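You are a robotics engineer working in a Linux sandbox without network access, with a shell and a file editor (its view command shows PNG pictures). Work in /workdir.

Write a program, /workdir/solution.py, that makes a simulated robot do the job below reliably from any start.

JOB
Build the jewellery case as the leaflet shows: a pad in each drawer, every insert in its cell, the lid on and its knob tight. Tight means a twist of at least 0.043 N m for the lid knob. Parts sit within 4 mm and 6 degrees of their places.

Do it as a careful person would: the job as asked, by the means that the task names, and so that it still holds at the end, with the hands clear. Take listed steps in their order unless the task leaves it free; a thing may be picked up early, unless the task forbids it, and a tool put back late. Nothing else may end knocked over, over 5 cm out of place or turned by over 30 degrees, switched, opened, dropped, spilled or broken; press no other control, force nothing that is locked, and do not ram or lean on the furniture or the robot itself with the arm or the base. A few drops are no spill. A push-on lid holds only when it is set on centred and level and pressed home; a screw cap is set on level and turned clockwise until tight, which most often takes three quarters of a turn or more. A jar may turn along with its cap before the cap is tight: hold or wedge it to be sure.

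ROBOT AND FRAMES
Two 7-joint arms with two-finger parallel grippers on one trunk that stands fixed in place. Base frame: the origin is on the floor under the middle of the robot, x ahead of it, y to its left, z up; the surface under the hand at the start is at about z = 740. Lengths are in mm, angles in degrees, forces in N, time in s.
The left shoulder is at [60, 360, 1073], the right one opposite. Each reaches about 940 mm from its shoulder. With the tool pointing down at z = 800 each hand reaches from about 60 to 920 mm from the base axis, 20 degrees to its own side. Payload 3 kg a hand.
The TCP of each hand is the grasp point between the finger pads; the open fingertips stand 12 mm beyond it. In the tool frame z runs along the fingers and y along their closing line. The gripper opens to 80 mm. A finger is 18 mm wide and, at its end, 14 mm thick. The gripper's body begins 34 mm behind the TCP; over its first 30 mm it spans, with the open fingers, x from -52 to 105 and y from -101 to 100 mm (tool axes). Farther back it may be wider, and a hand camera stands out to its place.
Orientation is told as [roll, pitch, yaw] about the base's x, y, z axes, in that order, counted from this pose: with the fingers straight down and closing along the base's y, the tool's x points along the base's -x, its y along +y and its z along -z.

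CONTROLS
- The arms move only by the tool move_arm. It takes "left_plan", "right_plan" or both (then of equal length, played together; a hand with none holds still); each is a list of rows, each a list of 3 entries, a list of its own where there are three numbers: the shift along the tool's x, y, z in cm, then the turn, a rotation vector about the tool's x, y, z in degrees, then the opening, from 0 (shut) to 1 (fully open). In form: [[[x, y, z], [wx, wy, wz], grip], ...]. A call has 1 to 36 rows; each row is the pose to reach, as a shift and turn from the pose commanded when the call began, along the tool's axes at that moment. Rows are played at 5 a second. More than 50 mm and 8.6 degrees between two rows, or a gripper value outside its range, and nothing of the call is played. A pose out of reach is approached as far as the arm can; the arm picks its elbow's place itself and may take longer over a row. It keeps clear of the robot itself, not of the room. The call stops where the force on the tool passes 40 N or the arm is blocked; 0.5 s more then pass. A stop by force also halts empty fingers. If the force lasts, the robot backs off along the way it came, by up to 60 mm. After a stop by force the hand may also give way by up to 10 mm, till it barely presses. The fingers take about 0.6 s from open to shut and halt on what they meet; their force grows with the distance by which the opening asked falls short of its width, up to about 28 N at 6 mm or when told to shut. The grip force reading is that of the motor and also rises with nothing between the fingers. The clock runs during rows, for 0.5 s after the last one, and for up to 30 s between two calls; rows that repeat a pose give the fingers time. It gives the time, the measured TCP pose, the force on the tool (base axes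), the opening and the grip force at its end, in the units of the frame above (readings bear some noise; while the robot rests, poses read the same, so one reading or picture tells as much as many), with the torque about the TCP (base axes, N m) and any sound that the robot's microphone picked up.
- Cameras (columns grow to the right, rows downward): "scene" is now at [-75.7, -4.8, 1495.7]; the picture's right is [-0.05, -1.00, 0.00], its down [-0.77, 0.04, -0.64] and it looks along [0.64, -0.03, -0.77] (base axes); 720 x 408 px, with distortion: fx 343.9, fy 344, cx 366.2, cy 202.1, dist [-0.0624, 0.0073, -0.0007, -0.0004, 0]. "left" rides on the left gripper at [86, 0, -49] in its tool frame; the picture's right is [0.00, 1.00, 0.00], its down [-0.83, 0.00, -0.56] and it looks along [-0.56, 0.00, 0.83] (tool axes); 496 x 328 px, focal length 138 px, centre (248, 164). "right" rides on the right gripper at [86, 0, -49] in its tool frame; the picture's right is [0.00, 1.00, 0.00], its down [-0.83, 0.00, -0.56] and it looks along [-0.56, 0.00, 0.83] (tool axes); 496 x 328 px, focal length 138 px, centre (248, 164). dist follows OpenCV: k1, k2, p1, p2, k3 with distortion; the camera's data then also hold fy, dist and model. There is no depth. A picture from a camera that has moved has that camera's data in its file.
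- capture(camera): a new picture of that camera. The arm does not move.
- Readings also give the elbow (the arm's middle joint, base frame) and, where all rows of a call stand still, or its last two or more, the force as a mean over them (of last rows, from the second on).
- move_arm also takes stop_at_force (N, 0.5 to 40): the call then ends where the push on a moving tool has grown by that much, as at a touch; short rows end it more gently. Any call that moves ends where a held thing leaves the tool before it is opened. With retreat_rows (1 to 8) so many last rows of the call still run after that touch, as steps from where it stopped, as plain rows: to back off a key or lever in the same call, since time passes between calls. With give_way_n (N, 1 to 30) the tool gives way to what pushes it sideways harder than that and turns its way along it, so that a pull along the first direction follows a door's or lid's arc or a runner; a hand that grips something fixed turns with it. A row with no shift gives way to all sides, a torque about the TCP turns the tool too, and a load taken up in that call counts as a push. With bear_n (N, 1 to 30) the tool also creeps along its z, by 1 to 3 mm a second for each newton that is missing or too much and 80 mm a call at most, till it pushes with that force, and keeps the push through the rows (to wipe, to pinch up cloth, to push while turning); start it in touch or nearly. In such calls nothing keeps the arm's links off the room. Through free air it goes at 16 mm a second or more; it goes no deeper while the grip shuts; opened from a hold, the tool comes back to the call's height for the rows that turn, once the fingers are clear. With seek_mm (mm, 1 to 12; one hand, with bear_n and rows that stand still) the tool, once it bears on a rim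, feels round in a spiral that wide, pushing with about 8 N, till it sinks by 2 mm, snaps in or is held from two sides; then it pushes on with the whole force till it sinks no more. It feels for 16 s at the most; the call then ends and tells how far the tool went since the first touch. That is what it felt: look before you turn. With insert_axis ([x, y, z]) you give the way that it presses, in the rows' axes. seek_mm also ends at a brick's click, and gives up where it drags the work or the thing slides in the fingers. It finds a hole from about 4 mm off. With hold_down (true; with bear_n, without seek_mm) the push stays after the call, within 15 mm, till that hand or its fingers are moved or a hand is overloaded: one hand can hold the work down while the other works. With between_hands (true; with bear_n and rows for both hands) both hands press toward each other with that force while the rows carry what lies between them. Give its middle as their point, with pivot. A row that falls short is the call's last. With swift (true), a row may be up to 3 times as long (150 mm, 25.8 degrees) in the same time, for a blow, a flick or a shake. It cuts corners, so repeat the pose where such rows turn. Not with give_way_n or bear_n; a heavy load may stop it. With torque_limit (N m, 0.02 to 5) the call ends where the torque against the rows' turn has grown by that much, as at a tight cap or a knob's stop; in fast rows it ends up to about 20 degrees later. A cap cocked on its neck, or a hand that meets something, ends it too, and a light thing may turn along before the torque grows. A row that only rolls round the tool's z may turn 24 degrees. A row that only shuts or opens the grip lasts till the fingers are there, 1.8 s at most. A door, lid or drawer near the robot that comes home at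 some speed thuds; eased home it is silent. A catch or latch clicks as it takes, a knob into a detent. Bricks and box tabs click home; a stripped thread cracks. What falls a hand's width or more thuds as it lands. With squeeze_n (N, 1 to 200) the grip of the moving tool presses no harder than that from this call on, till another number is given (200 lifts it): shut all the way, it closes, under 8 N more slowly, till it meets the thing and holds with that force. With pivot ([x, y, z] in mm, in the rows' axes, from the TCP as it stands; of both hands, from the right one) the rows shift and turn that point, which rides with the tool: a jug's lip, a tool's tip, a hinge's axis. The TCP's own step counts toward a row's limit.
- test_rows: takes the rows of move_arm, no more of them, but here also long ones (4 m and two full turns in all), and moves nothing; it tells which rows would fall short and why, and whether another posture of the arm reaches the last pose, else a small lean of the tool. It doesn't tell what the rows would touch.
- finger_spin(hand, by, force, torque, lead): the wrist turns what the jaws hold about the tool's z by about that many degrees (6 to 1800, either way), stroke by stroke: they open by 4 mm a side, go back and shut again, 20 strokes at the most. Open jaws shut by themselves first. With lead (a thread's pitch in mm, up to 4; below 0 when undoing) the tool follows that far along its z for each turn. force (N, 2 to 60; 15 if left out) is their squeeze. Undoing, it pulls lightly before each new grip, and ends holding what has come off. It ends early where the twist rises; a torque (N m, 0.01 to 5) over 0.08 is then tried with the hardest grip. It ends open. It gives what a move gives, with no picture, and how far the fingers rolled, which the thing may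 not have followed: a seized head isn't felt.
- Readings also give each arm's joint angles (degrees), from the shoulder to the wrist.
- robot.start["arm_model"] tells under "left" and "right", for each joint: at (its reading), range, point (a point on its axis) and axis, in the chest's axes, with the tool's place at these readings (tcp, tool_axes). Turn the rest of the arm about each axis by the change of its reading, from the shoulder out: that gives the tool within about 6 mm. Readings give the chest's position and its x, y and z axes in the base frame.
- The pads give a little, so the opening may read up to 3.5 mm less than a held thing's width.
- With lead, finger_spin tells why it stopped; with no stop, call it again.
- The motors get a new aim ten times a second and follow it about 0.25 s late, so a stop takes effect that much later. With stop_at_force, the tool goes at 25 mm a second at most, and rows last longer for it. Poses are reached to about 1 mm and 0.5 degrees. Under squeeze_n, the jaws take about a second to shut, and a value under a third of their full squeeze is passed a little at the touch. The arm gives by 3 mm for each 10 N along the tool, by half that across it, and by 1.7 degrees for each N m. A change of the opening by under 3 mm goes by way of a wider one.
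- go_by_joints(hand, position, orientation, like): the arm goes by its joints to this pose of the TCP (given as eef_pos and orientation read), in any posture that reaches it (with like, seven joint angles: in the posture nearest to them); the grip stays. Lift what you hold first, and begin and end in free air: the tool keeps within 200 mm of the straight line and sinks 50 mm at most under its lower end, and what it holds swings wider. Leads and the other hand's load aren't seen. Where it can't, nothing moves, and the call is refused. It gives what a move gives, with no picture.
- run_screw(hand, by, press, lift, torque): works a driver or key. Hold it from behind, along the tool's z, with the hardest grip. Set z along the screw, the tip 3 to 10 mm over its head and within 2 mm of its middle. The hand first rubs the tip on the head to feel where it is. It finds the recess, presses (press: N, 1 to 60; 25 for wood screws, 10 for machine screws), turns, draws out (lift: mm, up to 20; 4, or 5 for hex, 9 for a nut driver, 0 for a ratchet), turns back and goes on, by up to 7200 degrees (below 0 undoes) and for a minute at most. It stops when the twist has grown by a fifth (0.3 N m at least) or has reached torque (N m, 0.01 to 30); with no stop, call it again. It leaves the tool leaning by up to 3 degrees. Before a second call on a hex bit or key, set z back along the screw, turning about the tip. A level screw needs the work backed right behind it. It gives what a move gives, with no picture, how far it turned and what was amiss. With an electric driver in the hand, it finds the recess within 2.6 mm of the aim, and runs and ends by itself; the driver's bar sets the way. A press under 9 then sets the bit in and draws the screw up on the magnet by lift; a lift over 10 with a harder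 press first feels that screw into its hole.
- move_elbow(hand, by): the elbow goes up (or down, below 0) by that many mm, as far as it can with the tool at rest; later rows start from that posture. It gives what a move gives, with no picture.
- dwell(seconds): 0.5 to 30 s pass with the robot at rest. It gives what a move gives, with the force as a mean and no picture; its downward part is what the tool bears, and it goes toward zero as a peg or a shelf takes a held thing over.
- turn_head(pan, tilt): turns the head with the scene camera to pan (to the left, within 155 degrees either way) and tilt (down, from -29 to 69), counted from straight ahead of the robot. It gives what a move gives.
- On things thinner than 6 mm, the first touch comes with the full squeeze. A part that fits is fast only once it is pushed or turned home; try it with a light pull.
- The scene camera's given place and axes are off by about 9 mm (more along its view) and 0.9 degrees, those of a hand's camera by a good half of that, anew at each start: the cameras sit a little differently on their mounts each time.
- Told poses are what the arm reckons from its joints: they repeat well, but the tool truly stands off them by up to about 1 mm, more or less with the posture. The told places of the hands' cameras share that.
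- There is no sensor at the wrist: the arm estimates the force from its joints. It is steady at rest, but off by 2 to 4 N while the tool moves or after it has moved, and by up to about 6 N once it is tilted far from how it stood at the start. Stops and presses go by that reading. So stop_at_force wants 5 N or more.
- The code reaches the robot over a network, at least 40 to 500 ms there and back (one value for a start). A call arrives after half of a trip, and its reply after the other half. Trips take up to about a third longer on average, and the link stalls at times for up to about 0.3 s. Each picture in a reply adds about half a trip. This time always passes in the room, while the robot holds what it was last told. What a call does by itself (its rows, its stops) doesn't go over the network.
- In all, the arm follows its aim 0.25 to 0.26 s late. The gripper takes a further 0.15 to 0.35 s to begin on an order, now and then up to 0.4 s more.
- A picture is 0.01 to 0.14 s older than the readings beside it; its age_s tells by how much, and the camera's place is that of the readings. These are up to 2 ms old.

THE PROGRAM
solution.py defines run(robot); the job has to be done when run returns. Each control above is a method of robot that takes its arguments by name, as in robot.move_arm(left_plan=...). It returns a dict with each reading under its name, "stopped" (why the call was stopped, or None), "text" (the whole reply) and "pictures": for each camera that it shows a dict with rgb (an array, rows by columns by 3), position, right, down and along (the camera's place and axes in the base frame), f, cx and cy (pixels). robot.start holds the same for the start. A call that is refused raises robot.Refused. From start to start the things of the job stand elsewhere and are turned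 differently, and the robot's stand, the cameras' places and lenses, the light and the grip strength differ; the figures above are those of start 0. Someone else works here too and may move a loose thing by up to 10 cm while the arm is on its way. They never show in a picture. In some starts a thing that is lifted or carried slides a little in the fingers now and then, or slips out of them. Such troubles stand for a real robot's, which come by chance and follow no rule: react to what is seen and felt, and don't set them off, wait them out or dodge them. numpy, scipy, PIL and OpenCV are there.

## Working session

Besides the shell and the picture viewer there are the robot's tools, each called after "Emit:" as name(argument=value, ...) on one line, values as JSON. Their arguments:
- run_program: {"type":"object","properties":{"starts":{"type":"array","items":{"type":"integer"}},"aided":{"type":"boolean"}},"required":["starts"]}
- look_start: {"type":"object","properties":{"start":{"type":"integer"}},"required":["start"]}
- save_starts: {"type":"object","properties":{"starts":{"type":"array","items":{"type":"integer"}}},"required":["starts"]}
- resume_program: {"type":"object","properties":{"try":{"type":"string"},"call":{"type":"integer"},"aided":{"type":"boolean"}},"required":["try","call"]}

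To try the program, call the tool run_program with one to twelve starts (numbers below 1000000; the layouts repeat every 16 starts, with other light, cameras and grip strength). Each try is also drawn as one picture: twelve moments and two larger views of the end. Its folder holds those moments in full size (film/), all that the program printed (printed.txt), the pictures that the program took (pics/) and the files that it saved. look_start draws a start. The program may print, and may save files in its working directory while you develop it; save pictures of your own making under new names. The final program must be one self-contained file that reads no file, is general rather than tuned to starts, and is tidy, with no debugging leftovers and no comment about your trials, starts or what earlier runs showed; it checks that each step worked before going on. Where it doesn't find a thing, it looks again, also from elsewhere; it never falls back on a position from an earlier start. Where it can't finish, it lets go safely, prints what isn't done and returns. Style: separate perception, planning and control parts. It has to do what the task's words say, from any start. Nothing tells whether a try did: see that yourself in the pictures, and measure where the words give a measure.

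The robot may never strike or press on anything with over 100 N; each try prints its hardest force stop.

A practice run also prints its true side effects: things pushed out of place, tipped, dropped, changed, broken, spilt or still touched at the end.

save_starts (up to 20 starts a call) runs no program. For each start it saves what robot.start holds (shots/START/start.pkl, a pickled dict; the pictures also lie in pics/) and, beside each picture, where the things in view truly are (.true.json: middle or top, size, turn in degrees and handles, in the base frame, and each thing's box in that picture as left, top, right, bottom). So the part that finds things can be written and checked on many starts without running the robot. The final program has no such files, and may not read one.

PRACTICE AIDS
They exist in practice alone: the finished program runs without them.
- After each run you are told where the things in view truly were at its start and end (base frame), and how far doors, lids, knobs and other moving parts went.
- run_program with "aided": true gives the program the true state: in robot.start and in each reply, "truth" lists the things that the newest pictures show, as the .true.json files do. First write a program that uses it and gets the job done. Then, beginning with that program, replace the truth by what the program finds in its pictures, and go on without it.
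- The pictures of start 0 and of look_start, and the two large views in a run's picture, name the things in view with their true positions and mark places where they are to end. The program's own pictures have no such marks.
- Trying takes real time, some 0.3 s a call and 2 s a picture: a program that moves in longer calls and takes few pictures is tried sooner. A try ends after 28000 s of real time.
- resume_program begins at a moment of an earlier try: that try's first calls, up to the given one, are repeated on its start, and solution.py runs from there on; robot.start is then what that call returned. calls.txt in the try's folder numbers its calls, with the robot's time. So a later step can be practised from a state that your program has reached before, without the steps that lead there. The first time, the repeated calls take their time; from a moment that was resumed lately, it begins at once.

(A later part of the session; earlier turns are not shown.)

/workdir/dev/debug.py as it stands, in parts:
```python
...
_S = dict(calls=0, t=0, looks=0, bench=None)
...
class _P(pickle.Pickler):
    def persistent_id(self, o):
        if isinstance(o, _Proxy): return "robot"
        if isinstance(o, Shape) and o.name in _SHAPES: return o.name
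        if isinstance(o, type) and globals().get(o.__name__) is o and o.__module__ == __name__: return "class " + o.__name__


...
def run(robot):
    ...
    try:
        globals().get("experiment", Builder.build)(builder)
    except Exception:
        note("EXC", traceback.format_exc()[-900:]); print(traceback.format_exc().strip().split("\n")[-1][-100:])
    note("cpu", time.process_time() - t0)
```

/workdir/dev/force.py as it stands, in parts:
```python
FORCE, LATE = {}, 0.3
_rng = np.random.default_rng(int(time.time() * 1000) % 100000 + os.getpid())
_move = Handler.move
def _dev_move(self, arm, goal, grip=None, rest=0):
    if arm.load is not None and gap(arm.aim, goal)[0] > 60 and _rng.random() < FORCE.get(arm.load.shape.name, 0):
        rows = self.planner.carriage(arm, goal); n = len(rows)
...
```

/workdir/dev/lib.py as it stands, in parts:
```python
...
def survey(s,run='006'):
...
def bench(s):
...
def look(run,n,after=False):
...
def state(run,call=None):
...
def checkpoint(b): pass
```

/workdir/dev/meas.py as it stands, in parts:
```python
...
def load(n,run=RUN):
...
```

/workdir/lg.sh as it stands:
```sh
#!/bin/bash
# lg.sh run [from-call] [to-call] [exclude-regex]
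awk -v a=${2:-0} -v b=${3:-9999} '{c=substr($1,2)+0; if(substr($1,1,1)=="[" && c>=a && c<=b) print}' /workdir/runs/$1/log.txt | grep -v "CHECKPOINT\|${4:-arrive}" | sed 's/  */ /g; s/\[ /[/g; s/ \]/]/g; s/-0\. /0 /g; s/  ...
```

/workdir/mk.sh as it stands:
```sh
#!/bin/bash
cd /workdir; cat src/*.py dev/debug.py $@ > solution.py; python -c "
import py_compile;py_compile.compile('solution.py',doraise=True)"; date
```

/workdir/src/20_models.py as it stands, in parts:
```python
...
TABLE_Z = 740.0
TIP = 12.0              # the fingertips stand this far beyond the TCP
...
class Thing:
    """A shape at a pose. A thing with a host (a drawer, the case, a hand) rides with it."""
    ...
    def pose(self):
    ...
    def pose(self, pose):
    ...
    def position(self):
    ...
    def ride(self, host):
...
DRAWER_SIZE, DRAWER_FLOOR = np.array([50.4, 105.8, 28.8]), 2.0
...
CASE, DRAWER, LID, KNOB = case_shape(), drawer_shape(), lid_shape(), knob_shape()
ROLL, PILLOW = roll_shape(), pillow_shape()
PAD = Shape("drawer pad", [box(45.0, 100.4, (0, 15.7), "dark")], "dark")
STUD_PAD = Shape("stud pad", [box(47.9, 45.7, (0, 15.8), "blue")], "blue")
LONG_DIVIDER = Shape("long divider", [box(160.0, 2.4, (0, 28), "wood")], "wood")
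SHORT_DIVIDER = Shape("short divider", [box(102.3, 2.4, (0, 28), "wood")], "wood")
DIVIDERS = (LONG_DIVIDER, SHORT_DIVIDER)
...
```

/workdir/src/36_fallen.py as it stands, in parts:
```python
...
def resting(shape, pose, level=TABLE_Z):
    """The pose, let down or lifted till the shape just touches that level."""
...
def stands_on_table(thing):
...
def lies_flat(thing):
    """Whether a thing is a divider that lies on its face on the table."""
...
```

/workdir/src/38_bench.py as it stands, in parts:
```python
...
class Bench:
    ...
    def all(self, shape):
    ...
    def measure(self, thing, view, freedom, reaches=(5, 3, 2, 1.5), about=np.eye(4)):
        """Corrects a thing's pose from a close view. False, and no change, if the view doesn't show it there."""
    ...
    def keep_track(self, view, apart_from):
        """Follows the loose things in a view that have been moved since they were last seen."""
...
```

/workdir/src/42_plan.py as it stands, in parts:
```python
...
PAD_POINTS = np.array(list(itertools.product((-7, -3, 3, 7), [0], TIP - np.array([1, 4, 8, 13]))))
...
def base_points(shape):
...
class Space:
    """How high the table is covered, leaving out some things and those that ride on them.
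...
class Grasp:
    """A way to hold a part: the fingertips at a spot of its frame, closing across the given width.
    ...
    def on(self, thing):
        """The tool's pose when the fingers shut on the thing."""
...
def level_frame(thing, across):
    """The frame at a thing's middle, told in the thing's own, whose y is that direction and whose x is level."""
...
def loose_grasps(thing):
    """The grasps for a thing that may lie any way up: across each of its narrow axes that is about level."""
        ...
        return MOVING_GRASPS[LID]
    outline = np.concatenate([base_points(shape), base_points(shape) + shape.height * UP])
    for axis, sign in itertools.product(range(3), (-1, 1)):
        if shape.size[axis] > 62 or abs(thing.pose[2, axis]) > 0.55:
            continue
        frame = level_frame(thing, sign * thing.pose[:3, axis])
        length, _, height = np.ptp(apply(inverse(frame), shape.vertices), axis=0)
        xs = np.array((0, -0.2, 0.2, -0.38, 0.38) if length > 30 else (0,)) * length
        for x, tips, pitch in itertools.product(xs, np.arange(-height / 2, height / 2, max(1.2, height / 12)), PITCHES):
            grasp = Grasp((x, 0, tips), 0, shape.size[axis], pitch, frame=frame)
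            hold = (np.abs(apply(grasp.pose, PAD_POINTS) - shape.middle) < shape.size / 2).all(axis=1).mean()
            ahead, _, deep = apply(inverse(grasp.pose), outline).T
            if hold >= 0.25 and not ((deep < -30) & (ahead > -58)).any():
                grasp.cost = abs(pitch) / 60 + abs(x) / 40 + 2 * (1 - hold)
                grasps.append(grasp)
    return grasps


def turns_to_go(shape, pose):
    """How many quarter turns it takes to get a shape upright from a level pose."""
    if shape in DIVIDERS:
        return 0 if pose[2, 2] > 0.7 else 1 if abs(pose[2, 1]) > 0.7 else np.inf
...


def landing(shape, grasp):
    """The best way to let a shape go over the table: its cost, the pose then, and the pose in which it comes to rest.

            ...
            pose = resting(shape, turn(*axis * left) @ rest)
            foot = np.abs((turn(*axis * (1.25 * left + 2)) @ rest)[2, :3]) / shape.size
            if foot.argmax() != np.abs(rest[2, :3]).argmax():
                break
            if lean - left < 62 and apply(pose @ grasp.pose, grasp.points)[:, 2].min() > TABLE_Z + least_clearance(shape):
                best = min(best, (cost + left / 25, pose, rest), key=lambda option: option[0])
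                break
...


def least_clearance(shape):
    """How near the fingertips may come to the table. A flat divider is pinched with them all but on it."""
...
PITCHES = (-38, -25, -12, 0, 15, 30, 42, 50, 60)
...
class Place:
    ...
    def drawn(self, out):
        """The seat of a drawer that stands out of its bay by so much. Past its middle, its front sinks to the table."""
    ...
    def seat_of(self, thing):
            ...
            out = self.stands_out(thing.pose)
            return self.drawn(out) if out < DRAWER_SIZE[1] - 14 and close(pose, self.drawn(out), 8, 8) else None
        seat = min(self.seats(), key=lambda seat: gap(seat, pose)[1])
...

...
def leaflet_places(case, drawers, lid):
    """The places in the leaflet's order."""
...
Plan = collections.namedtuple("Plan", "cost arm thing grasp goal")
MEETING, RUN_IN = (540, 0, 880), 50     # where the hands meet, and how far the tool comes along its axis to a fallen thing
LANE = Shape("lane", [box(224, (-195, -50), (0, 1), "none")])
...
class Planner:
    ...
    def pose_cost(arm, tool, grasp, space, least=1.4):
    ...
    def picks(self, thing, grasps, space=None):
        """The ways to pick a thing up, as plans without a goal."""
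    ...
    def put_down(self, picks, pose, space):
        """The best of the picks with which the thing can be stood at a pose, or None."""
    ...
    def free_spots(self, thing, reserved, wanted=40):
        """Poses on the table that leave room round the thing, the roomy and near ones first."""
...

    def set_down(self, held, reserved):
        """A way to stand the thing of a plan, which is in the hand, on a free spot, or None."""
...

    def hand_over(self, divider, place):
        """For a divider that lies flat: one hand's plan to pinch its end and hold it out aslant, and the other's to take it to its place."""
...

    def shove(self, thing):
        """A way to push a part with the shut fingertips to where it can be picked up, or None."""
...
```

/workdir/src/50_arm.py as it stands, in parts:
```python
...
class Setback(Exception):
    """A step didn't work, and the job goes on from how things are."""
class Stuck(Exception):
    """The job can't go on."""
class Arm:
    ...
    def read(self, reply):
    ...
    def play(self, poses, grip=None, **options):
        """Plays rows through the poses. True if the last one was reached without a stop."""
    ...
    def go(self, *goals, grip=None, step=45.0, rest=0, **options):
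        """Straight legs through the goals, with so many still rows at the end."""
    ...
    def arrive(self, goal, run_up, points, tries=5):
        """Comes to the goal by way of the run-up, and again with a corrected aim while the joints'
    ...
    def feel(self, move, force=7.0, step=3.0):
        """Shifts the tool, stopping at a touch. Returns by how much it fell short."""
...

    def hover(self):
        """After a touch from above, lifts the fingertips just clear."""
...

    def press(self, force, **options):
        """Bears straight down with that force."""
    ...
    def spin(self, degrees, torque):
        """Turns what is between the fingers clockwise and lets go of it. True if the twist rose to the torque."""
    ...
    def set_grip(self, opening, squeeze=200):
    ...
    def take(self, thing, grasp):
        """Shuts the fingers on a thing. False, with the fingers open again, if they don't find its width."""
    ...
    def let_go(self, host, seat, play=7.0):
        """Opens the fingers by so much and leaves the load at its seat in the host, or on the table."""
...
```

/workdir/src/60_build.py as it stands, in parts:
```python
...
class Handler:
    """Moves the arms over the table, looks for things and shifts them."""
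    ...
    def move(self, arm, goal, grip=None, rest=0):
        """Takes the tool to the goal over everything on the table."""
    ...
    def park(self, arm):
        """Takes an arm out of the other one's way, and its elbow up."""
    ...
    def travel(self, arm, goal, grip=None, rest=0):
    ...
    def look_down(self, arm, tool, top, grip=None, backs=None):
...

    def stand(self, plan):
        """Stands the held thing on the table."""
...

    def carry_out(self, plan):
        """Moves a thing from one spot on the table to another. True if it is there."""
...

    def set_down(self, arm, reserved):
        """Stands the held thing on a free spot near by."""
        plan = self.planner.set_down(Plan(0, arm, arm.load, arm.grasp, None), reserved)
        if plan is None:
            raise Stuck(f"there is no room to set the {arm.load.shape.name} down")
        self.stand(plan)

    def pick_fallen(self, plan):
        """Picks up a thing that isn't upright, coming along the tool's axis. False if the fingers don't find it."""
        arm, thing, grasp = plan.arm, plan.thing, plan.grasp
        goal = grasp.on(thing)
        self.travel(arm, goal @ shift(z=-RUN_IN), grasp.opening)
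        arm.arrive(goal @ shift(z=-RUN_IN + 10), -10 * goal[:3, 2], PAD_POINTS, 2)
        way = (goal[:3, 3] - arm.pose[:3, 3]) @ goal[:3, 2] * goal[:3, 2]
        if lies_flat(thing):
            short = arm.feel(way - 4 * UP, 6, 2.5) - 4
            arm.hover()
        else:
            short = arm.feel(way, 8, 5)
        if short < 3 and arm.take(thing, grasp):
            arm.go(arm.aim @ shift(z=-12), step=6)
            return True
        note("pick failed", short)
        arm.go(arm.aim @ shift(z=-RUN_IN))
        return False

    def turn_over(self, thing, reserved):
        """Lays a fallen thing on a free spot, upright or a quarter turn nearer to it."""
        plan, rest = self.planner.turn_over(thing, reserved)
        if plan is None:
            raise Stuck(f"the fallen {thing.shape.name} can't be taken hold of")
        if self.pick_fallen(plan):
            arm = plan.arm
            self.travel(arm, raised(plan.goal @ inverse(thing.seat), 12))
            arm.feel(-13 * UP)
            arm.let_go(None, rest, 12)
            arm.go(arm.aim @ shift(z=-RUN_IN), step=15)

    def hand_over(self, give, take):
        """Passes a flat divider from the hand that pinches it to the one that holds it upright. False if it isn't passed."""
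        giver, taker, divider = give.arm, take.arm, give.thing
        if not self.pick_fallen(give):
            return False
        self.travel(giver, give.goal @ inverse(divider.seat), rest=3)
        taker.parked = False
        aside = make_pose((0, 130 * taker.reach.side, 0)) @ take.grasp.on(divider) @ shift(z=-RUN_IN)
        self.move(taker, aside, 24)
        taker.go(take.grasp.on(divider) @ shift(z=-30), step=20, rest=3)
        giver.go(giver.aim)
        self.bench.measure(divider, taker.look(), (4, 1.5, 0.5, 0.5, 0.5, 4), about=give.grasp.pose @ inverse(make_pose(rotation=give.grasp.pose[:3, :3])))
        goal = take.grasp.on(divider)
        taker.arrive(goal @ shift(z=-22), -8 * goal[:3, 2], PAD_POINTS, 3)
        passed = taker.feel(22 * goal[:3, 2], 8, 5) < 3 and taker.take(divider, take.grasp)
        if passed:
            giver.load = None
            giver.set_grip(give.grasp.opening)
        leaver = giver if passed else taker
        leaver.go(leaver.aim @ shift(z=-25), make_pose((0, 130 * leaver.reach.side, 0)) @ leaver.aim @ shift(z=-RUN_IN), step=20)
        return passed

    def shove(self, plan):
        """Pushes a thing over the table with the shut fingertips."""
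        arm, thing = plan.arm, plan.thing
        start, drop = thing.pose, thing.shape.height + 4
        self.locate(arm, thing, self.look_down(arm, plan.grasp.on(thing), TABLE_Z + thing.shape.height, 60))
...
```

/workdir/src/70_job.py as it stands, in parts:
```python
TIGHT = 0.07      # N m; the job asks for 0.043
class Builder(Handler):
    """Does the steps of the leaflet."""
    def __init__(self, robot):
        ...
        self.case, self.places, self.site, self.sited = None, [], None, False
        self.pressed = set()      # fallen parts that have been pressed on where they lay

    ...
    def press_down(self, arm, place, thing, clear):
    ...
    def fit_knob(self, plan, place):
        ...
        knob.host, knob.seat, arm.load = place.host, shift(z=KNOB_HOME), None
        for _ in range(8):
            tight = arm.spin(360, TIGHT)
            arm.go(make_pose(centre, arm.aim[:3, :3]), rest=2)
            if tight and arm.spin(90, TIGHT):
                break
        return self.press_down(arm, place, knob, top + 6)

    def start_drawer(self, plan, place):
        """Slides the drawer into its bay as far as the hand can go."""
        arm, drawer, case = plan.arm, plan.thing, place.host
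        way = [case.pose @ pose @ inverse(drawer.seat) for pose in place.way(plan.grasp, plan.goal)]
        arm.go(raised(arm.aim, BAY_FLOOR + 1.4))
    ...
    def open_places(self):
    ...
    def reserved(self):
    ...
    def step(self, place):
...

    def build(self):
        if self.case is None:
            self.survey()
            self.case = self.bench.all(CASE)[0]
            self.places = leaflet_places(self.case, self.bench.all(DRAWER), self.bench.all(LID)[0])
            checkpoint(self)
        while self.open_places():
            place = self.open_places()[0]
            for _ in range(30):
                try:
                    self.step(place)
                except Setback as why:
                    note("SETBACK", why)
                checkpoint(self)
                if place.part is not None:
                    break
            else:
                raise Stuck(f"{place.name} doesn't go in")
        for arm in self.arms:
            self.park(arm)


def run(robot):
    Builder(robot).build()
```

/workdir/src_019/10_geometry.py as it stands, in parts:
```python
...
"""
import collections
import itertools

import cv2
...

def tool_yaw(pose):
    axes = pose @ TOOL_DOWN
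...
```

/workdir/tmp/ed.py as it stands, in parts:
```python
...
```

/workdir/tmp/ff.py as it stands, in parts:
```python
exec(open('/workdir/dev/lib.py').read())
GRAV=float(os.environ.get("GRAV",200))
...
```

```bash
cd /workdir && python - <<'E'
exec(open('/workdir/tmp/ed.py').read())
sub(G,'def tool_yaw(pose):','''def way_up(tool):
    """The steepest direction in which open fingers come off what is between them."""
    direction = UP - tool[2, 1] * tool[:3, 1]
    return direction / np.linalg.norm(direction)


def tool_yaw(pose):''')
sub(P,'return self.drawn(out) if out < DRAWER_SIZE[1] - 14 and','return self.drawn(out) if -8 < out < DRAWER_SIZE[1] - 14 and')
sub(P,'MEETING, RUN_IN = (540, 0, 880), 50     # where the hands meet, and how far the tool comes along its axis to a fallen thing','MEETING = (540, 0, 900)      # where one hand passes a divider to the other')
cut(P,'    def set_down(self','    def hand_over(','''    def set_down(self, held, spots):
        """A way to lay the thing of a plan on one of the free spots, as upright as its grasp allows, and its pose at rest."""
        space, (_, pose, rest) = Space(self.bench, [held.thing]), landing(held.thing.shape, held.grasp)
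        for _, x, y, yaw in spots[:2500] if pose is not None else ():
            plan = self.put_down([held._replace(cost=0)], standing(x, y, 0, yaw) @ pose, space)
            if plan and plan.cost < 0.4 and max(arm.reach.stretch(tool_pose((x, y, TABLE_Z), 0)) for arm in self.arms) < 760:
                return plan, standing(x, y, 0, yaw) @ rest
        return None

    def turn_over(self, thing, reserved):
        """The same for a fallen thing that has yet to be picked up, or None."""
        space, options = Space(self.bench, [thing], thing.centre), []
        for pick in self.picks(thing, loose_grasps(thing), space):
            tool = pick.grasp.on(thing)
            if all(self.pose_cost(pick.arm, make_pose(back * way_up(tool)) @ tool, pick.grasp, space) < np.inf for back in (12, 25, 40)):
                options.append(pick._replace(cost=pick.cost + landing(thing.shape, pick.grasp)[0]))
        spots = self.free_spots(thing, reserved, 90)
        note("options", len(options), [round(plan.cost, 1) for plan in sorted(options, key=lambda plan: plan.cost)[:3]])
        ways = (self.set_down(pick, spots) for pick in sorted(options, key=lambda plan: plan.cost)[:20])
        return next(filter(None, ways), None)

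''')
cut(A,'    def hover(self)','    def press(self, force','')
cut(C,'    def stand(self','    def carry_out','''    def stand(self, plan, rest=None):
        """Stands the held thing on the table, or sets it on the edge from which it tips to rest."""
        arm, thing = plan.arm, plan.thing
        self.travel(arm, raised(plan.goal @ inverse(thing.seat), 12))
        if arm.feel(-12.3 * UP) > 9:
            self.bench.keep_track(self.look_down(arm, arm.aim, TABLE_Z + 40), thing)
            raise Setback(f"something is in the {thing.shape.name}'s way")
        clear = self.overhang(arm.aim, thing)
        arm.let_go(None, plan.goal if rest is None else rest, 9)
        arm.go(make_pose((clear + 12) * way_up(arm.aim)) @ arm.aim)

    @staticmethod
    def overhang(tool, thing):
        """How far the tool has to come up for its fingertips to clear a thing."""
        tips = apply(tool, [(x, 0, TIP) for x in (-9, 9)]) @ way_up(tool)
        return (apply(thing.pose, thing.shape.vertices) @ way_up(tool)).max() - tips.min()

''')
cut(C,'    def set_down(self','    def hand_over(','''    def set_down(self, arm, reserved):
        """Lays the held thing on a free spot near by."""
        thing = arm.load
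        way = self.planner.set_down(Plan(0, arm, thing, arm.grasp, None), self.planner.free_spots(thing, reserved))
        if way is None:
            raise Stuck(f"there is no room to set the {thing.shape.name} down")
        self.stand(*way)
        if not stands_on_table(thing):
            self.bench.lost = thing

    def pick_fallen(self, plan):
        """Picks up a thing that doesn't stand on the table. False if the fingers don't find it."""
        arm, thing, grasp = plan.arm, plan.thing, plan.grasp
        goal = grasp.on(thing)
        up, clear, to_table = way_up(goal), self.overhang(goal, thing) + 8, 4 * lies_flat(thing)
        above = make_pose(clear * up) @ goal
        self.travel(arm, make_pose(8 * up) @ above, grasp.opening)
        arm.arrive(above, 8 * up, PAD_POINTS, 2)
        short = arm.feel(((goal - arm.pose)[:3, 3] @ up - to_table) * up, 7, 3) - to_table
        if short < 3 and arm.take(thing, grasp):
            arm.go(make_pose(12 * up) @ arm.aim, step=6)
            return True
        note("pick failed", short)
        arm.go(above)
        return False

    def turn_over(self, thing, reserved):
        """Lays a fallen thing on a free spot, upright or a quarter turn nearer to it."""
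        way = self.planner.turn_over(thing, reserved)
        if way is None:
            raise Stuck(f"the fallen {thing.shape.name} can't be taken hold of")
        plan, rest = way
        note("turn over", thing, plan.arm.name, plan.grasp.spot, "lean", 180 - tilt_of(plan.grasp.on(thing)), 180 - tilt_of(plan.goal @ plan.grasp.pose), "tilt", tilt_of(thing.pose), tilt_of(plan.goal), tilt_of(rest), rest[:2, 3])
        if self.pick_fallen(plan):
            self.stand(*way)

''')
cut(C,'    def hand_over(','    def shove(','''    def hand_over(self, give, take):
        """Passes a flat divider from the hand that pinches it to the one that holds it upright. False if it isn't passed."""
        giver, taker, divider = give.arm, take.arm, give.thing

        def drawn_back(arm, tool):
            return shift(y=130 * arm.reach.side) @ tool @ shift(z=-50)

        if not self.pick_fallen(give):
            return False
        self.travel(giver, give.goal @ inverse(divider.seat), rest=3)
        taker.parked = False
        self.move(taker, drawn_back(taker, take.grasp.on(divider)), 24)
        taker.go(take.grasp.on(divider) @ shift(z=-30), step=20, rest=3)
        giver.play([giver.aim])
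        self.bench.measure(divider, taker.look(), (4, 1.5, 0.5, 0.5, 0.5, 4), about=make_pose(give.grasp.pose[:3, 3]))
        goal = take.grasp.on(divider)
        taker.arrive(goal @ shift(z=-22), -8 * goal[:3, 2], PAD_POINTS, 3)
        passed = taker.feel((goal - taker.pose)[:3, 3], 8, 5) < 3 and taker.take(divider, take.grasp)
        if passed:
            giver.load = None
            giver.set_grip(give.grasp.opening)
        leaver = giver if passed else taker
        leaver.go(leaver.aim @ shift(z=-25), drawn_back(leaver, leaver.aim), step=20)
        return passed

''')
cut(J,'        for _ in range(8):\n            tight','    def start_drawer','''        for _ in range(8):
            tight = arm.spin(360, TIGHT)
            arm.go(make_pose(centre, arm.aim[:3, :3]), rest=2)
            tight = tight and arm.spin(90, TIGHT)
            if tight:
                break
        else:
            self.bench.lost = knob
        return self.press_down(arm, place, knob, top + 6) and tight

''')
cut(J,'    def build(self)',None,'''    def build(self):
        if self.case is None:
            self.survey()
            self.case = self.bench.all(CASE)[0]
            self.places = leaflet_places(self.case, self.bench.all(DRAWER), self.bench.all(LID)[0])
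            checkpoint(self)
        while self.open_places():
            place = self.open_places()[0]
            for _ in range(30):
                try:
                    self.step(place)
                except (Setback, self.refusal) as why:
                    note("SETBACK", why)
                checkpoint(self)
                if place.part is not None:
                    break
            else:
                raise Stuck(f"{place.name} doesn't go in")

    def withdraw(self):
        """Lays down whatever is still held, and takes the hands clear."""
        for arm in self.arms:
            with contextlib.suppress(Setback, Stuck, self.refusal):
                if arm.load is not None:
                    self.set_down(arm, [])
            with contextlib.suppress(Setback, self.refusal):
                if arm.load is not None:
                    arm.feel((TABLE_Z - arm.aim[2, 3]) * UP, 7, 5)
                    arm.let_go(None, arm.load.pose)
        for arm in self.arms:
            with contextlib.suppress(Setback, self.refusal):
                self.park(arm)


def run(robot):
    builder = Builder(robot)
    try:
        builder.build()
        print("The jewellery case is built.")
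    except (Setback, Stuck, robot.Refused) as why:
        undone = [place.name for place in builder.open_places()] or ["everything"]
        print(f"Stopped, because {why}. Not done: {', '.join(undone)}.")
    finally:
        builder.withdraw()
''')
sub(J,'        self.pressed = set()','        self.refusal = robot.Refused\n        self.pressed = set()')
sub(G,'import collections\n','import collections\nimport contextlib\n')
sub(D,'''        globals().get("experiment", Builder.build)(builder)
    except Exception:
        note("EXC", traceback.format_exc()[-900:]); print(traceback.format_exc().strip().split("\\n")[-1][-100:])
''','''        builder.refusal = robot.Refused; builder.__dict__.setdefault("pressed", set())
        globals().get("experiment", Builder.build)(builder)
    except Exception:
        note("EXC", traceback.format_exc()[-900:]); print(traceback.format_exc().strip().split("\\n")[-1][-100:])
    if "experiment" not in globals(): builder.withdraw()
''')
sub(D,'''        if isinstance(o, _Proxy): return "robot"''','''        if isinstance(o, _Proxy): return "robot"
        if isinstance(o, type) and o.__name__ == "Refused": return "robot"''')
E
cat > tmp/to.py <<'E'
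exec(open('/workdir/dev/lib.py').read())
def note(*a): print('   ',*a)
b=state('019_start16'); pl=b.planner
def put(th,ang,xy=(600,-330),yaw=20): 
    th.host=None; th.pose=resting(th.shape,standing(*xy,0,yaw)@turn(*ang)@shift(*-th.shape.middle))
spot=pl.free_spots(b.bench.all(PAD)[0],[],120)[0][1:3]; print(spot)
for sh,ang in [(ROLL,(90,0)),(ROLL,(180,0)),(ROLL,(0,90)),(STUD_PAD,(180,0)),(STUD_PAD,(90,0)),(PILLOW,(90,0)),(KNOB,(90,0)),(KNOB,(180,0)),(PAD,(0,90)),(DRAWER,(0,90)),(LONG_DIVIDER,(90,0)),(SHORT_DIVIDER,(180,0)),(LID,(0,0))]:
    th=b.bench.all(sh)[0]; h,s=th.host,th.seat; put(th,ang,spot); t=time.time()
    w=pl.turn_over(th,b.reserved())
    if w:
        p,rest=w; print(sh.name,ang,p.arm.name,p.grasp.spot,'lean',round(180-tilt_of(p.grasp.on(th))),round(180-tilt_of(p.goal@p.grasp.pose)),'tilt',round(tilt_of(p.goal)),round(tilt_of(rest)),rest[:2,3],'%.1fs'%(time.time()-t))
    else: print(sh.name,ang,None)
    if lies_flat(th):
        g,k=pl.hand_over(th,[p for p in b.places if p.shape is sh][0]); print(g.arm.name,g.cost,k.cost,(g.goal@g.grasp.pose).round(2),(g.goal@k.grasp.pose).round(2))
    th.host,th.seat=h,s
E
python tmp/to.py
```

```text
(np.float64(910.0), np.float64(-445.0))
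    options 5 [np.float64(7.4), np.float64(7.4), np.float64(7.6)]
ring roll (90, 0) None
    options 6 [np.float64(8.1), np.float64(8.1), np.float64(8.2)]
ring roll (180, 0) None
    options 6 [np.float64(6.8), np.float64(6.8), np.float64(6.9)]
ring roll (0, 90) None
    options 6 [np.float64(8.1), np.float64(8.2), np.float64(8.2)]
stud pad (180, 0) right [-18.2    0.    -5.27] lean 25 61 tilt 94 90 [ 463.95 -318.16] 0.5s
    options 33 [np.float64(4.0), np.float64(4.1), np.float64(4.1)]
stud pad (90, 0) right [-9.58  0.    0.  ] lean 38 42 tilt 48 0 [ 475. -310.] 0.4s
    options 33 [np.float64(4.3), np.float64(4.6), np.float64(4.6)]
watch pillow (90, 0) None
    options 0 []
knob (90, 0) None
    options 0 []
knob (180, 0) None
    options 0 []
drawer pad (0, 90) None
    options 0 []
drawer (0, 90) None
    options 0 []
long divider (90, 0) NoneTraceback (most recent call last):
  File "/workdir/tmp/to.py", line 14, in <module>
    g,k=pl.hand_over(th,[p for p in b.places if p.shape is sh][0]); print(g.arm.name,g.cost,k.cost,(g.goal@g.grasp.pose).round(2),(g.goal@k.grasp.pose).round(2))
    ^^^
TypeError: cannot unpack non-iterable NoneType object
```

```bash
cd /workdir && python - <<'E'
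exec(open('/workdir/tmp/ed.py').read())
cut(P,'        for _, x, y, yaw in spots[:2500]','    def turn_over','''        near = (spot for spot in spots if 280 < np.linalg.norm(spot[1:3] - held.arm.reach.shoulder[:2]) < 660)
        for _, x, y, yaw in itertools.islice(near, 2500) if pose is not None else ():
            plan = self.put_down([held._replace(cost=0)], standing(x, y, 0, yaw) @ pose, space)
            if plan and plan.cost < 0.4:
                return plan, standing(x, y, 0, yaw) @ rest
        return None

''')
sub('tmp/to.py',"spot=pl.free_spots(b.bench.all(PAD)[0],[],120)[0][1:3]","spot=(465,-330)")
E
python tmp/to.py
```

```text
(465, -330)
    options 0 []
ring roll (90, 0) None
    options 0 []
ring roll (180, 0) None
    options 148 [np.float64(1.7), np.float64(1.7), np.float64(1.8)]
ring roll (0, 90) right [ 0.    0.   -4.01] lean 60 26 tilt 4 0 [ 595. -505.] 0.4s
    options 616 [np.float64(6.2), np.float64(6.3), np.float64(6.4)]
stud pad (180, 0) right [ 0.    0.   -5.27] lean 25 57 tilt 98 90 [ 466.84 -328.95] 1.6s
    options 469 [np.float64(1.6), np.float64(1.6), np.float64(1.6)]
stud pad (90, 0) right [0. 0. 0.] lean 0 58 tilt 32 0 [ 445. -310.] 0.8s
    options 336 [np.float64(1.4), np.float64(1.4), np.float64(1.4)]
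watch pillow (90, 0) left [0. 0. 0.] lean 38 48 tilt 176 180 [715. 335.] 0.8s
    options 19 [np.float64(2.9), np.float64(5.5), np.float64(5.5)]
knob (90, 0) right [0.  0.  5.8] lean 12 54 tilt 24 0 [ 565. -295.] 0.1s
    options 6 [np.float64(7.2), np.float64(7.2), np.float64(7.2)]
knob (180, 0) right [0.   0.   7.63] lean 0 58 tilt 122 90 [ 576.45 -295.  ] 0.1s
    options 405 [np.float64(2.4), np.float64(2.4), np.float64(2.5)]
drawer pad (0, 90) right [0.  0.  7.5] lean 0 38 tilt 52 0 [ 580. -295.] 0.9s
    options 423 [np.float64(2.6), np.float64(2.8), np.float64(3.0)]
drawer (0, 90) right [0.  0.  8.4] lean 15 46 tilt 44 0 [460. 155.] 0.7s
    options 8 [np.float64(6.3), np.float64(6.3), np.float64(7.1)]
long divider (90, 0) right [-32.    0.   -1.2] lean 0 0 tilt 90 90 [ 386. -250.] 0.1s
right 0.9675955428694948 1.4868081686980559 [[  0.    -0.71  -0.71 537.74]
 [ -1.    -0.    -0.   -74.  ]
 [  0.     0.71  -0.71 917.54]
 [  0.     0.     0.     1.  ]] [[ -0.     0.71   0.71 522.68]
 [  1.     0.     0.    -0.  ]
 [  0.     0.71  -0.71 917.32]
 [  0.     0.     0.     1.  ]]
    options 158 [np.float64(7.0), np.float64(7.1), np.float64(7.2)]
short divider (180, 0) right [0.   0.   2.33] lean 12 34 tilt 144 90 [ 562.12 -303.  ] 0.5s
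    options 0 []
lid (0, 0) None
```

```bash
cd /workdir && python - <<'E'
exec(open('/workdir/tmp/ed.py').read())
sub('tmp/to.py',"spot=(465,-330)","print([(t.shape.name,t.position.round()) for t in b.bench.things if np.linalg.norm(t.position[:2]-(465,-330))<130]); spot=[s for s in pl.free_spots(b.bench.all(ROLL)[0],[],120) if np.hypot(s[1]-60,s[2]+360)<620][0][1:3]")
sub('tmp/to.py',"(g.goal@g.grasp.pose).round(2),(g.goal@k.grasp.pose).round(2)","")
E
python tmp/to.py
```

```text
[('watch pillow', array([ 486., -207.,  740.])), ('stud pad', array([ 469., -322.,  740.])), ('knob', array([ 532., -394.,  740.])), ('ring roll', array([ 406., -406.,  740.]))]
(np.float64(610.0), np.float64(-520.0))
    options 46 [np.float64(4.8), np.float64(4.8), np.float64(4.8)]
ring roll (90, 0) right [ 0.    0.   -4.83] lean 0 0 tilt 90 90 [ 610.   -511.65] 0.3s
    options 49 [np.float64(6.7), np.float64(6.8), np.float64(6.8)]
ring roll (180, 0) right [0. 0. 0.] lean 12 50 tilt 118 90 [ 602.23 -509.18] 0.3s
    options 108 [np.float64(2.4), np.float64(2.4), np.float64(2.4)]
ring roll (0, 90) right [0.   0.   8.02] lean 0 38 tilt 52 0 [ 580. -520.] 0.3s
    options 55 [np.float64(7.2), np.float64(7.4), np.float64(7.4)]
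stud pad (180, 0) right [17.37  0.   -5.27] lean 50 40 tilt 90 90 [ 453.16 -321.05] 0.5s
    options 99 [np.float64(1.6), np.float64(1.6), np.float64(1.6)]
stud pad (90, 0) right [0. 0. 0.] lean 0 58 tilt 32 0 [ 445. -310.] 0.4s
    options 100 [np.float64(1.4), np.float64(1.4), np.float64(1.4)]
watch pillow (90, 0) right [ 0.    0.   -3.86] lean 25 53 tilt 168 180 [ 430. -130.] 0.4s
    options 14 [np.float64(5.9), np.float64(6.0), np.float64(6.0)]
knob (90, 0) right [0.  0.  5.8] lean 12 12 tilt 90 90 [ 565.   -306.45] 0.1s
    options 12 [np.float64(7.2), np.float64(7.2), np.float64(7.7)]
knob (180, 0) right [0.   0.   7.63] lean 0 58 tilt 122 90 [ 576.45 -295.  ] 0.2s
    options 272 [np.float64(2.4), np.float64(2.4), np.float64(2.5)]
drawer pad (0, 90) right [0.  0.  7.5] lean 0 38 tilt 52 0 [ 580. -295.] 0.7s
    options 246 [np.float64(2.6), np.float64(2.6), np.float64(2.8)]
drawer (0, 90) right [0.  0.  8.4] lean 15 46 tilt 44 0 [460. 155.] 0.5s
    options 0 []
long divider (90, 0) NoneTraceback (most recent call last):
  File "/workdir/tmp/to.py", line 14, in <module>
    g,k=pl.hand_over(th,[p for p in b.places if p.shape is sh][0]); print(g.arm.name,g.cost,k.cost,)
    ^^^
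TypeError: cannot unpack non-iterable NoneType object
```

```bash
cd /workdir && cat > tmp/to2.py <<'E'
exec(open('/workdir/dev/lib.py').read())
b=state('019_start16'); pl=b.planner
print([(t.shape.name,t.position.round()) for t in b.bench.things if np.linalg.norm(t.position[:2]-(610,-520))<130])
for sh in (ROLL,KNOB):
  th=Thing(sh,resting(sh,standing(610,-520,0,20)@turn(90,0)@shift(*-sh.middle)))
  for g in loose_grasps(th):
    if g.spot[0]==0 and g.width>20 and g.on(th)[0,1]>0:
        c,p,r=landing(sh,g); z=apply(g.on(th),g.points)[:,2].min()-740
        if z>1 and g.spot[2]<-1: print(sh.name,g.spot,round(180-tilt_of(g.on(th))),'clear %.1f cost %.1f land %.1f'%(z,g.cost,c),round(tilt_of(p)),round(tilt_of(r)))
E
python tmp/to2.py | awk 'NR<22 || /knob/' | head -50
```

```text
[('ring roll', array([ 659., -530.,  740.])), ('ring roll', array([ 524., -454.,  740.]))]
ring roll [ 0.    0.   -6.04] 25 clear 1.2 cost 1.0 land 4.5 94 90
ring roll [ 0.    0.   -6.04] 12 clear 1.2 cost 0.7 land 4.5 94 90Traceback (most recent call last):
  File "/workdir/tmp/to2.py", line 9, in <module>
    if z>1 and g.spot[2]<-1: print(sh.name,g.spot,round(180-tilt_of(g.on(th))),'clear %.1f cost %.1f land %.1f'%(z,g.cost,c),round(tilt_of(p)),round(tilt_of(r)))
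                                                                                                                                   ~~~~~~~^^^
  File "/workdir/src/10_geometry.py", line 64, in tilt_of
    return float(np.degrees(np.arccos(np.clip(pose[2, 2], -1, 1))))
                                              ~~~~^^^^^^
TypeError: 'NoneType' object is not subscriptable
```

```bash
cd /workdir && python - <<'E'
exec(open('/workdir/tmp/ed.py').read())
cut(P,'    outline = np.concatenate([base_points(shape), base','def turns_to_go','''    outline = np.concatenate([base_points(shape), base_points(shape) + shape.height * UP])
    planes = Solid(shape.vertices, shape.colour).planes
    for axis, sign in itertools.product(range(3), (-1, 1)):
        width = shape.size[axis]
        if width > 62 or abs(thing.pose[2, axis]) > 0.55:
            continue
        frame, pads = level_frame(thing, sign * thing.pose[:3, axis]), PAD_POINTS + (0, max(width / 2 - 1.5, 0), 0)
        length, _, height = np.ptp(apply(inverse(frame), shape.vertices), axis=0)
        heights = np.arange(least_clearance(shape) + 0.6, height, max(1.5, height / 12)) - height / 2
        for x, tips, pitch in itertools.product(np.array((0, -0.2, 0.2, -0.35, 0.35)) * length, heights, PITCHES):
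            grasp = Grasp((x, 0, tips), 0, width, pitch, frame=frame)
            hold = (apply(grasp.pose, pads) @ planes[:, :3].T + planes[:, 3] < 0).all(axis=1).mean()
            ahead, _, deep = apply(inverse(grasp.pose), outline).T
            if hold >= 0.25 and not ((deep < -30) & (ahead > -58)).any():
                grasp.cost = abs(pitch) / 100 + abs(x) / 40 + 1.5 * (1 - hold)
                grasps.append(grasp)
    return grasps


''')
sub(P,'''            foot = np.abs((turn(*axis * (1.25 * left + 2)) @ rest)[2, :3]) / shape.size
            if foot.argmax() != np.abs(rest[2, :3]).argmax():
                break''','''            foot = np.abs((turn(*axis * (left * (2 if shape is KNOB else 1.25) + 2)) @ rest)[2, :3]) / shape.size
            if foot.argmax() != np.abs(rest[2, :3]).argmax():
                break''')
sub(P,'(cost + left / 25, pose, rest)','(cost + left / 25 + (lean - left) / 100, pose, rest)')
sub('tmp/to.py',"spot=[s for s in pl.free_spots(b.bench.all(ROLL)[0],[],120) if np.hypot(s[1]-60,s[2]+360)<620][0][1:3]","spot=[s for s in pl.free_spots(b.bench.all(PAD)[0],[],120) if np.hypot(s[1]-60,s[2]+360)<620 or np.hypot(s[1]-60,s[2]-360)<620 ][0][1:3]")
sub('tmp/to.py',"print([(t.shape.name,t.position.round()) for t in b.bench.things if np.linalg.norm(t.position[:2]-(465,-330))<130]); ","")
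sub('tmp/to.py',"def note(*a): print('   ',*a)","def note(*a): print(a[1],end=' ')")
E
python tmp/to.py
```

```text
(np.float64(670.0), np.float64(290.0))
253 ring roll (90, 0) left [ 0.    0.   -3.75] lean 42 28 tilt 20 0 [715. 350.] 0.6s
375 ring roll (180, 0) left [ 0.    0.   -6.35] lean 25 57 tilt 98 90 [706.65 335.  ] 1.1s
964 ring roll (0, 90) left [0. 0. 2.] lean 25 53 tilt 12 0 [715. 335.] 1.9s
356 stud pad (180, 0) left [ 0.   0.  -5.9] lean 25 57 tilt 98 90 [707.1 335. ] 0.9s
889 stud pad (90, 0) left [0. 0. 2.] lean 42 32 tilt 16 0 [700. 335.] 1.5s
749 watch pillow (90, 0) left [ 0.    0.   -1.86] lean 25 53 tilt 168 180 [715. 335.] 2.1s
410 knob (90, 0) left [ 0.    0.   -5.73] lean 42 28 tilt 20 0 [685. 335.] 1.0s
171 knob (180, 0) left [ 0.    0.   -9.45] lean 25 49 tilt 106 90 [709.27 325.08] 0.6s
242 drawer pad (0, 90) left [0.   0.   5.75] lean 15 42 tilt 48 0 [715. 290.] 0.7s
190 drawer (0, 90) left [0.  0.  6.2] lean 15 46 tilt 44 0 [475. 185.] 0.5s
6 long divider (90, 0) left [ 0.   0.  -1.1] lean 0 0 tilt 90 90 [727.12 297.  ] 0.1s
left 0.0 0.8647254009322618
393 short divider (180, 0) left [ 0.    0.   -4.57] lean 12 34 tilt 144 90 [727.12 297.  ] 1.2s
28 lid (0, 0) left [ 0.   0.  13.6] lean 0 0 tilt 0 0 [715. 305.] 0.1s
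```

```bash
cd /workdir && for s in 18 25 29; do grep -B1 "fill the long" runs/019_start$s/log.txt | head -2; done; cat > dev/e6.py <<'E'

RESUME = "019_start18/state209"
_once = set()
class _F(dict):
    def get(self, name, default=0):
        n = len([k for k in _once if k[0] == name])
        if name in self and n < self[name][1] and _S["bench"].lost is None and (name, _S["place"]) not in _once:
            _once.add((name, _S["place"])); return self[name][0]
        return 0
FORCE = _F({"long divider": (1, 1), "short divider": (1, 2)})
def experiment(b):
    b.places = [p for p in b.places if p.part is not None or p.shape in DIVIDERS]
    step = b.step
    def _step(place): _S["place"] = id(place); return Builder.step(b, place)
    Builder._step = Builder.step
    Builder.step = lambda self, place: (_S.__setitem__("place", id(place)), Builder._step(self, place))[1]
    b.build()
E
```

```text
[205 419] CHECKPOINT
[205 419] fill the long divider (0.00,left,[667.45 428.6  745.  ])
[246 498] CHECKPOINT
[246 498] fill the long divider (0.00,left,[495.6  412.89 745.  ])
[224 430] CHECKPOINT
[224 430] fill the long divider (0.00,left,[711.19 461.41 745.  ])
```

```bash
cd /workdir && python - <<'E'
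exec(open('/workdir/tmp/ed.py').read())
sub('dev/force.py',"and _rng.random() < FORCE.get(arm.load.shape.name, 0):","and self.bench.lost is None and (_S.get('place'), arm.load.shape) not in _once and _rng.random() < FORCE.get(arm.load.shape.name, 0):\n        _once.add((_S.get('place'), arm.load.shape))")
sub('dev/force.py',"_move = Handler.move","_move, _step, _once = Handler.move, Builder.step, set()\nBuilder.step = lambda self, place: (_S.__setitem__('place', id(place)), _step(self, place))[1]")
E
cat > dev/e6.py <<'E'

RESUME = "019_start18/state205"
FORCE.update({"long divider": 1, "short divider": 1}); LATE = 0
def experiment(b):
    b.places = [p for p in b.places if p.part is not None or p.shape in DIVIDERS]
    b.build()
E
./mk.sh dev/force.py dev/e6.py
```

```text
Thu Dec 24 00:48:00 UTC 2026
```

Emit:
resume_program(try="019_start18", call=205, aided=true)

```text
start 18: the program ran to its end; ended at 846 s after 190 calls; force stops 0; side effects: none; picture: runs/020_start18/film.png
truly, at the start (base frame, mm): jewellery case middle [752.0, 15.0, 774.0], turned 171.0 degrees; small drawer middle [496.0, 66.0, 755.0], turned 115.0 degrees; drawer pad middle [630.0, 166.0, 748.0], turned -90.0 degrees; small drawer middle [501.0, 194.0, 755.0], turned -88.0 degrees; drawer pad middle [575.0, -124.0, 748.0], turned 152.0 degrees; small drawer middle [539.0, 297.0, 755.0], turned -97.0 degrees; drawer pad middle [802.0, 175.0, 748.0], turned 140.0 degrees; long divider middle [667.0, 429.0, 759.0], turned -3.0 degrees; short divider middle [665.0, 397.0, 759.0], turned -3.0 degrees; short divider middle [663.0, 365.0, 759.0], turned -3.0 degrees; ring roll middle [449.0, -491.0, 748.0], turned -78.0 degrees; ring roll middle [767.0,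 -393.0, 748.0], turned -104.0 degrees; ring roll middle [441.0, -195.0, 748.0], turned 121.0 degrees; watch pillow middle [607.0, -427.0, 753.0], turned 170.0 degrees; stud pad middle [451.0, -35.0, 748.0], turned 33.0 degrees; watch pillow middle [547.0, -255.0, 753.0], turned -99.0 degrees
truly, at the end (base frame, mm): jewellery case middle [578.0, 40.0, 774.0], turned -90.0 degrees; small drawer middle [572.0, 95.0, 759.0], turned -90.0 degrees; small drawer middle [502.0, 194.0, 755.0], turned -88.0 degrees; drawer pad middle [507.0, 194.0, 750.0], turned -88.0 degrees; small drawer middle [571.0, -15.0, 759.0], turned -90.0 degrees; long divider middle [578.0, 39.0, 793.0], turned -90.0 degrees; short divider middle [578.0, 66.0, 793.0], turned 180.0 degrees; short divider middle [578.0, 13.0, 793.0], turned -180.0 degrees; ring roll middle [449.0, -491.0, 748.0], turned -78.0 degrees; ring roll middle [767.0, -393.0, 748.0], turned -104.0 degrees; ring roll middle [441.0, -195.0, 748.0], turned 121.0 degrees; watch pillow middle [607.0, -427.0, 753.0], turned 170.0 degrees; stud pad middle [519.0, -76.0, 748.0], turned 43.0 degrees; watch pillow middle [547.0, -255.0, 753.0], turned -99.0 degrees; stud pad middle [475.0, -119.0, 748.0], turned 50.0 degrees; window lid middle [706.0, -212.0, 750.0], turned -83.0 degrees
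```

```bash
cd /workdir; W=170 ./lg.sh 020_start18 205 400 "JOINTS\|arrive\|standing\|measure" | head -70
```

```text
205 fill the long divider (0.00,left,[667.45 428.6 745.])
211 feel [1.16 -0.99 -21.] [1.3 -0.9 -21.1] [-0.6 -0.2 1.6] False
212 grip long divider 1.70 2.40 33.60
212 FORCED long divider 16 33 [721.02 212.1 762.13]
213 DROPPED long divider [704.72 169.8 761.5] 0.00
213 SETBACK the long divider slipped out of the fingers
222 fallen 147.27 0.98 ([713.61 221. 741.2],90.00)
230 fallen 187.41 0.97 ([713.49 221.35 741.2],90.00)
234 feel [0. 0 -14.] [-0.1 -0.2 -9.3] [-0.3 -0.9 0.6] True
235 grip long divider 27.30 28.00 9.00
244 feel [15.97 0.18 -16.01] [16.4 -0.2 -16.7] [2.8 0.5 1.6] False
245 grip long divider 1.70 2.40 34.10
250 TRUE long divider tool-axes [1.21 0.44 -0.29] yaw -0.30 tilt 0
256 feel [0 0 -39.94] [0.5 0.8 -38.5] [0.9 1.2 4.5] False
256 short -1.56
258 fill a short divider (0.00,left,[664.93 397.17 745.])
265 feel [-0.39 -0.24 -21.] [-0.9 -0.2 -21.4] [0.8 -0.3 -0.4] False
266 grip short divider 1.70 2.40 33.90
266 FORCED short divider 5 29 [708.19 354.03 785.17]
267 DROPPED short divider [740.1 298.21 757.4] 0.00
267 SETBACK the short divider slipped out of the fingers
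276 fallen 8.63 0.65 ([690.25 364.7 765.22],170.03)
284 fallen 44.80 0.96 ([700.64 363.64 764.09],167.61)
284 options 181 (1.30,1.50,1.50)
284 turn over short divider left [0. 0 8.49] lean 11.99 3.14 tilt 12.39 0.00 0.00 [700. 245.]
288 feel [0.11 3.28 -15.45] [0.5 3.6 -14.8] [0.9 0 2.2] False
289 grip short divider 2.10 2.40 33.90
292 feel [0 0 -12.3] [0. 0 -12.1] [1.7 0.6 0.9] False
303 fallen 93.37 0.99 ([699.63 229.32 741.2],90.00)
311 fallen 151.82 0.96 ([699.74 229.31 741.2],90.00)
316 feel [0. 0 -14.4] [0.1 -0.7 -9.7] [1.4 0.3 1.3] True
317 grip short divider 27.30 28.00 10.00
326 feel [-15.13 -0.21 -15.75] [-14.8 -0.1 -15.8] [0.8 -0.6 2.5] False
327 grip short divider 1.70 2.40 33.40
330 wound (116.40,-17.60,-139.50,112.70,-14.10,54.90,-58.00)
331 unwound left (-45.10,14.40,20.60,113.20,-6.50,53.50,-63.10)
333 TRUE short divider tool-axes [-1.21 -0.24 -0.02] yaw -0.20 tilt 0
339 feel [0 0 -40.13] [0.3 0.7 -36.7] [2.4 0.8 2.8] True
339 short 0.48
341 fill a short divider (0.00,left,[663.1 365.23 745.])
348 feel [0.12 -0.62 -21.6] [0.2 -0.7 -21.7] [1.4 -0.1 1.1] False
349 grip short divider 1.70 2.40 34.40
349 FORCED short divider 5 31 [705.81 321.42 767.06]
350 DROPPED short divider [739.14 267.87 751.66] 0.00
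350 SETBACK the short divider slipped out of the fingers
359 fallen 70.96 0.84 ([691.9 326.26 741.2],90.00)
367 fallen 131.52 0.86 ([691.82 326.66 741.2],90.00)
372 feel [0 0 -14.5] [0.3 0.1 -9.8] [1.3 0.7 1.5] True
373 grip short divider 27.30 28.00 8.90
383 feel [-15. 0.18 -15.88] [-14.9 0.5 -15.9] [0.5 1.3 0.6] False
384 grip short divider 1.70 2.40 33.90
387 wound (115.80,-18.10,-138.80,112.40,-14.70,55.00,-57.90)
388 unwound left (-45.00,14.30,20.30,113.40,-6.10,53.10,-63.50)
390 TRUE short divider tool-axes [-1.46 -0.39 0.81] yaw 0.10 tilt 0
393 feel [0 0 -40.7] [0.2 0 -36.4] [0. 0.8 0.7] True
393 short 1.25
395 cpu 29.99
```

View /workdir/runs/020_start18/film.png

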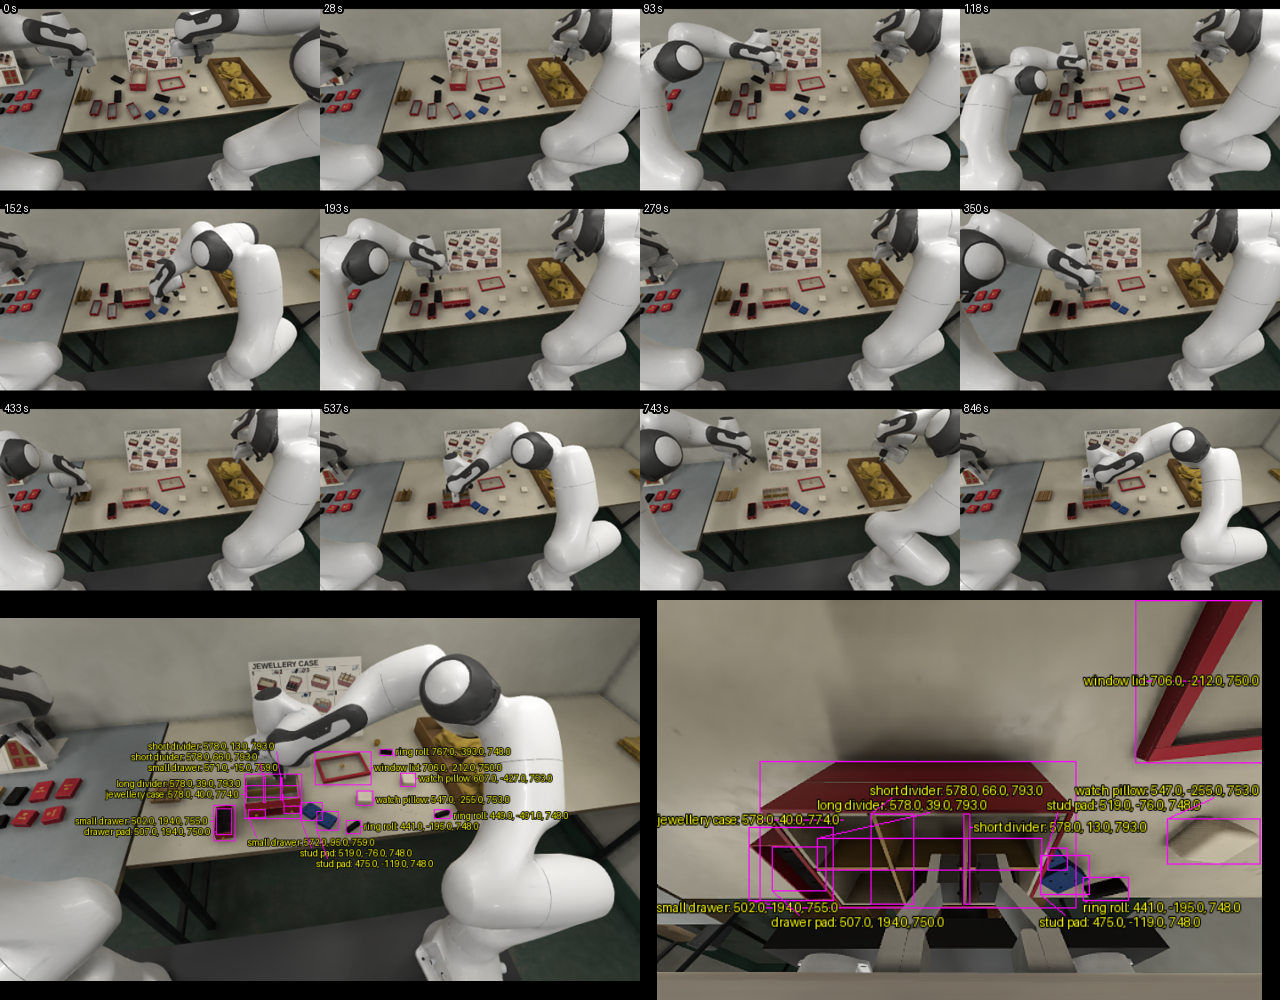

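```bash
cd /workdir && cat > dev/e7.py <<'E'

import copy
FORCE.update({"drawer pad": 0.3, "drawer": 0.25, "long divider": 0.15, "short divider": 0.15, "ring roll": 0.45, "stud pad": 0.5, "watch pillow": 0.5, "lid": 0.5, "knob": 0.8, "case": 0.3}); LATE = 0.15
def experiment(b):
    for _ in range(4):
        try:
            b.build(); break
        except Stuck as why:
            note("STUCK", why); print("stuck:", why)
            thing, b.bench.lost = b.bench.lost, None
            if not b.places or thing is None or thing.shape in (CASE, DRAWER, LID): break
            next(p for p in b.open_places() if p.shape is thing.shape).part = thing
            thing.ride(Thing(KNOB, np.eye(4)))
    b.withdraw()
_fl = Handler.find_lost
def _dev_find(self):
    try: _fl(self)
    finally:
        t = self.bench.lost; tr = _S["reply"].get("truth") or []; tr = tr["things"] if isinstance(tr, dict) else tr
        c = [i for i in tr if "centre" in i and t.shape.name in i["name"]]
        best = min(c, key=lambda i: np.linalg.norm(t.centre - i["centre"]), default=None)
        note("FOUND", t, t.centre, tilt_of(t.pose), "true", best and (best["centre"], best["tilt"]))
Handler.find_lost = _dev_find
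E
./mk.sh dev/force.py dev/e7.py
```

```text
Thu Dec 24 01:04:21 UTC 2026
```

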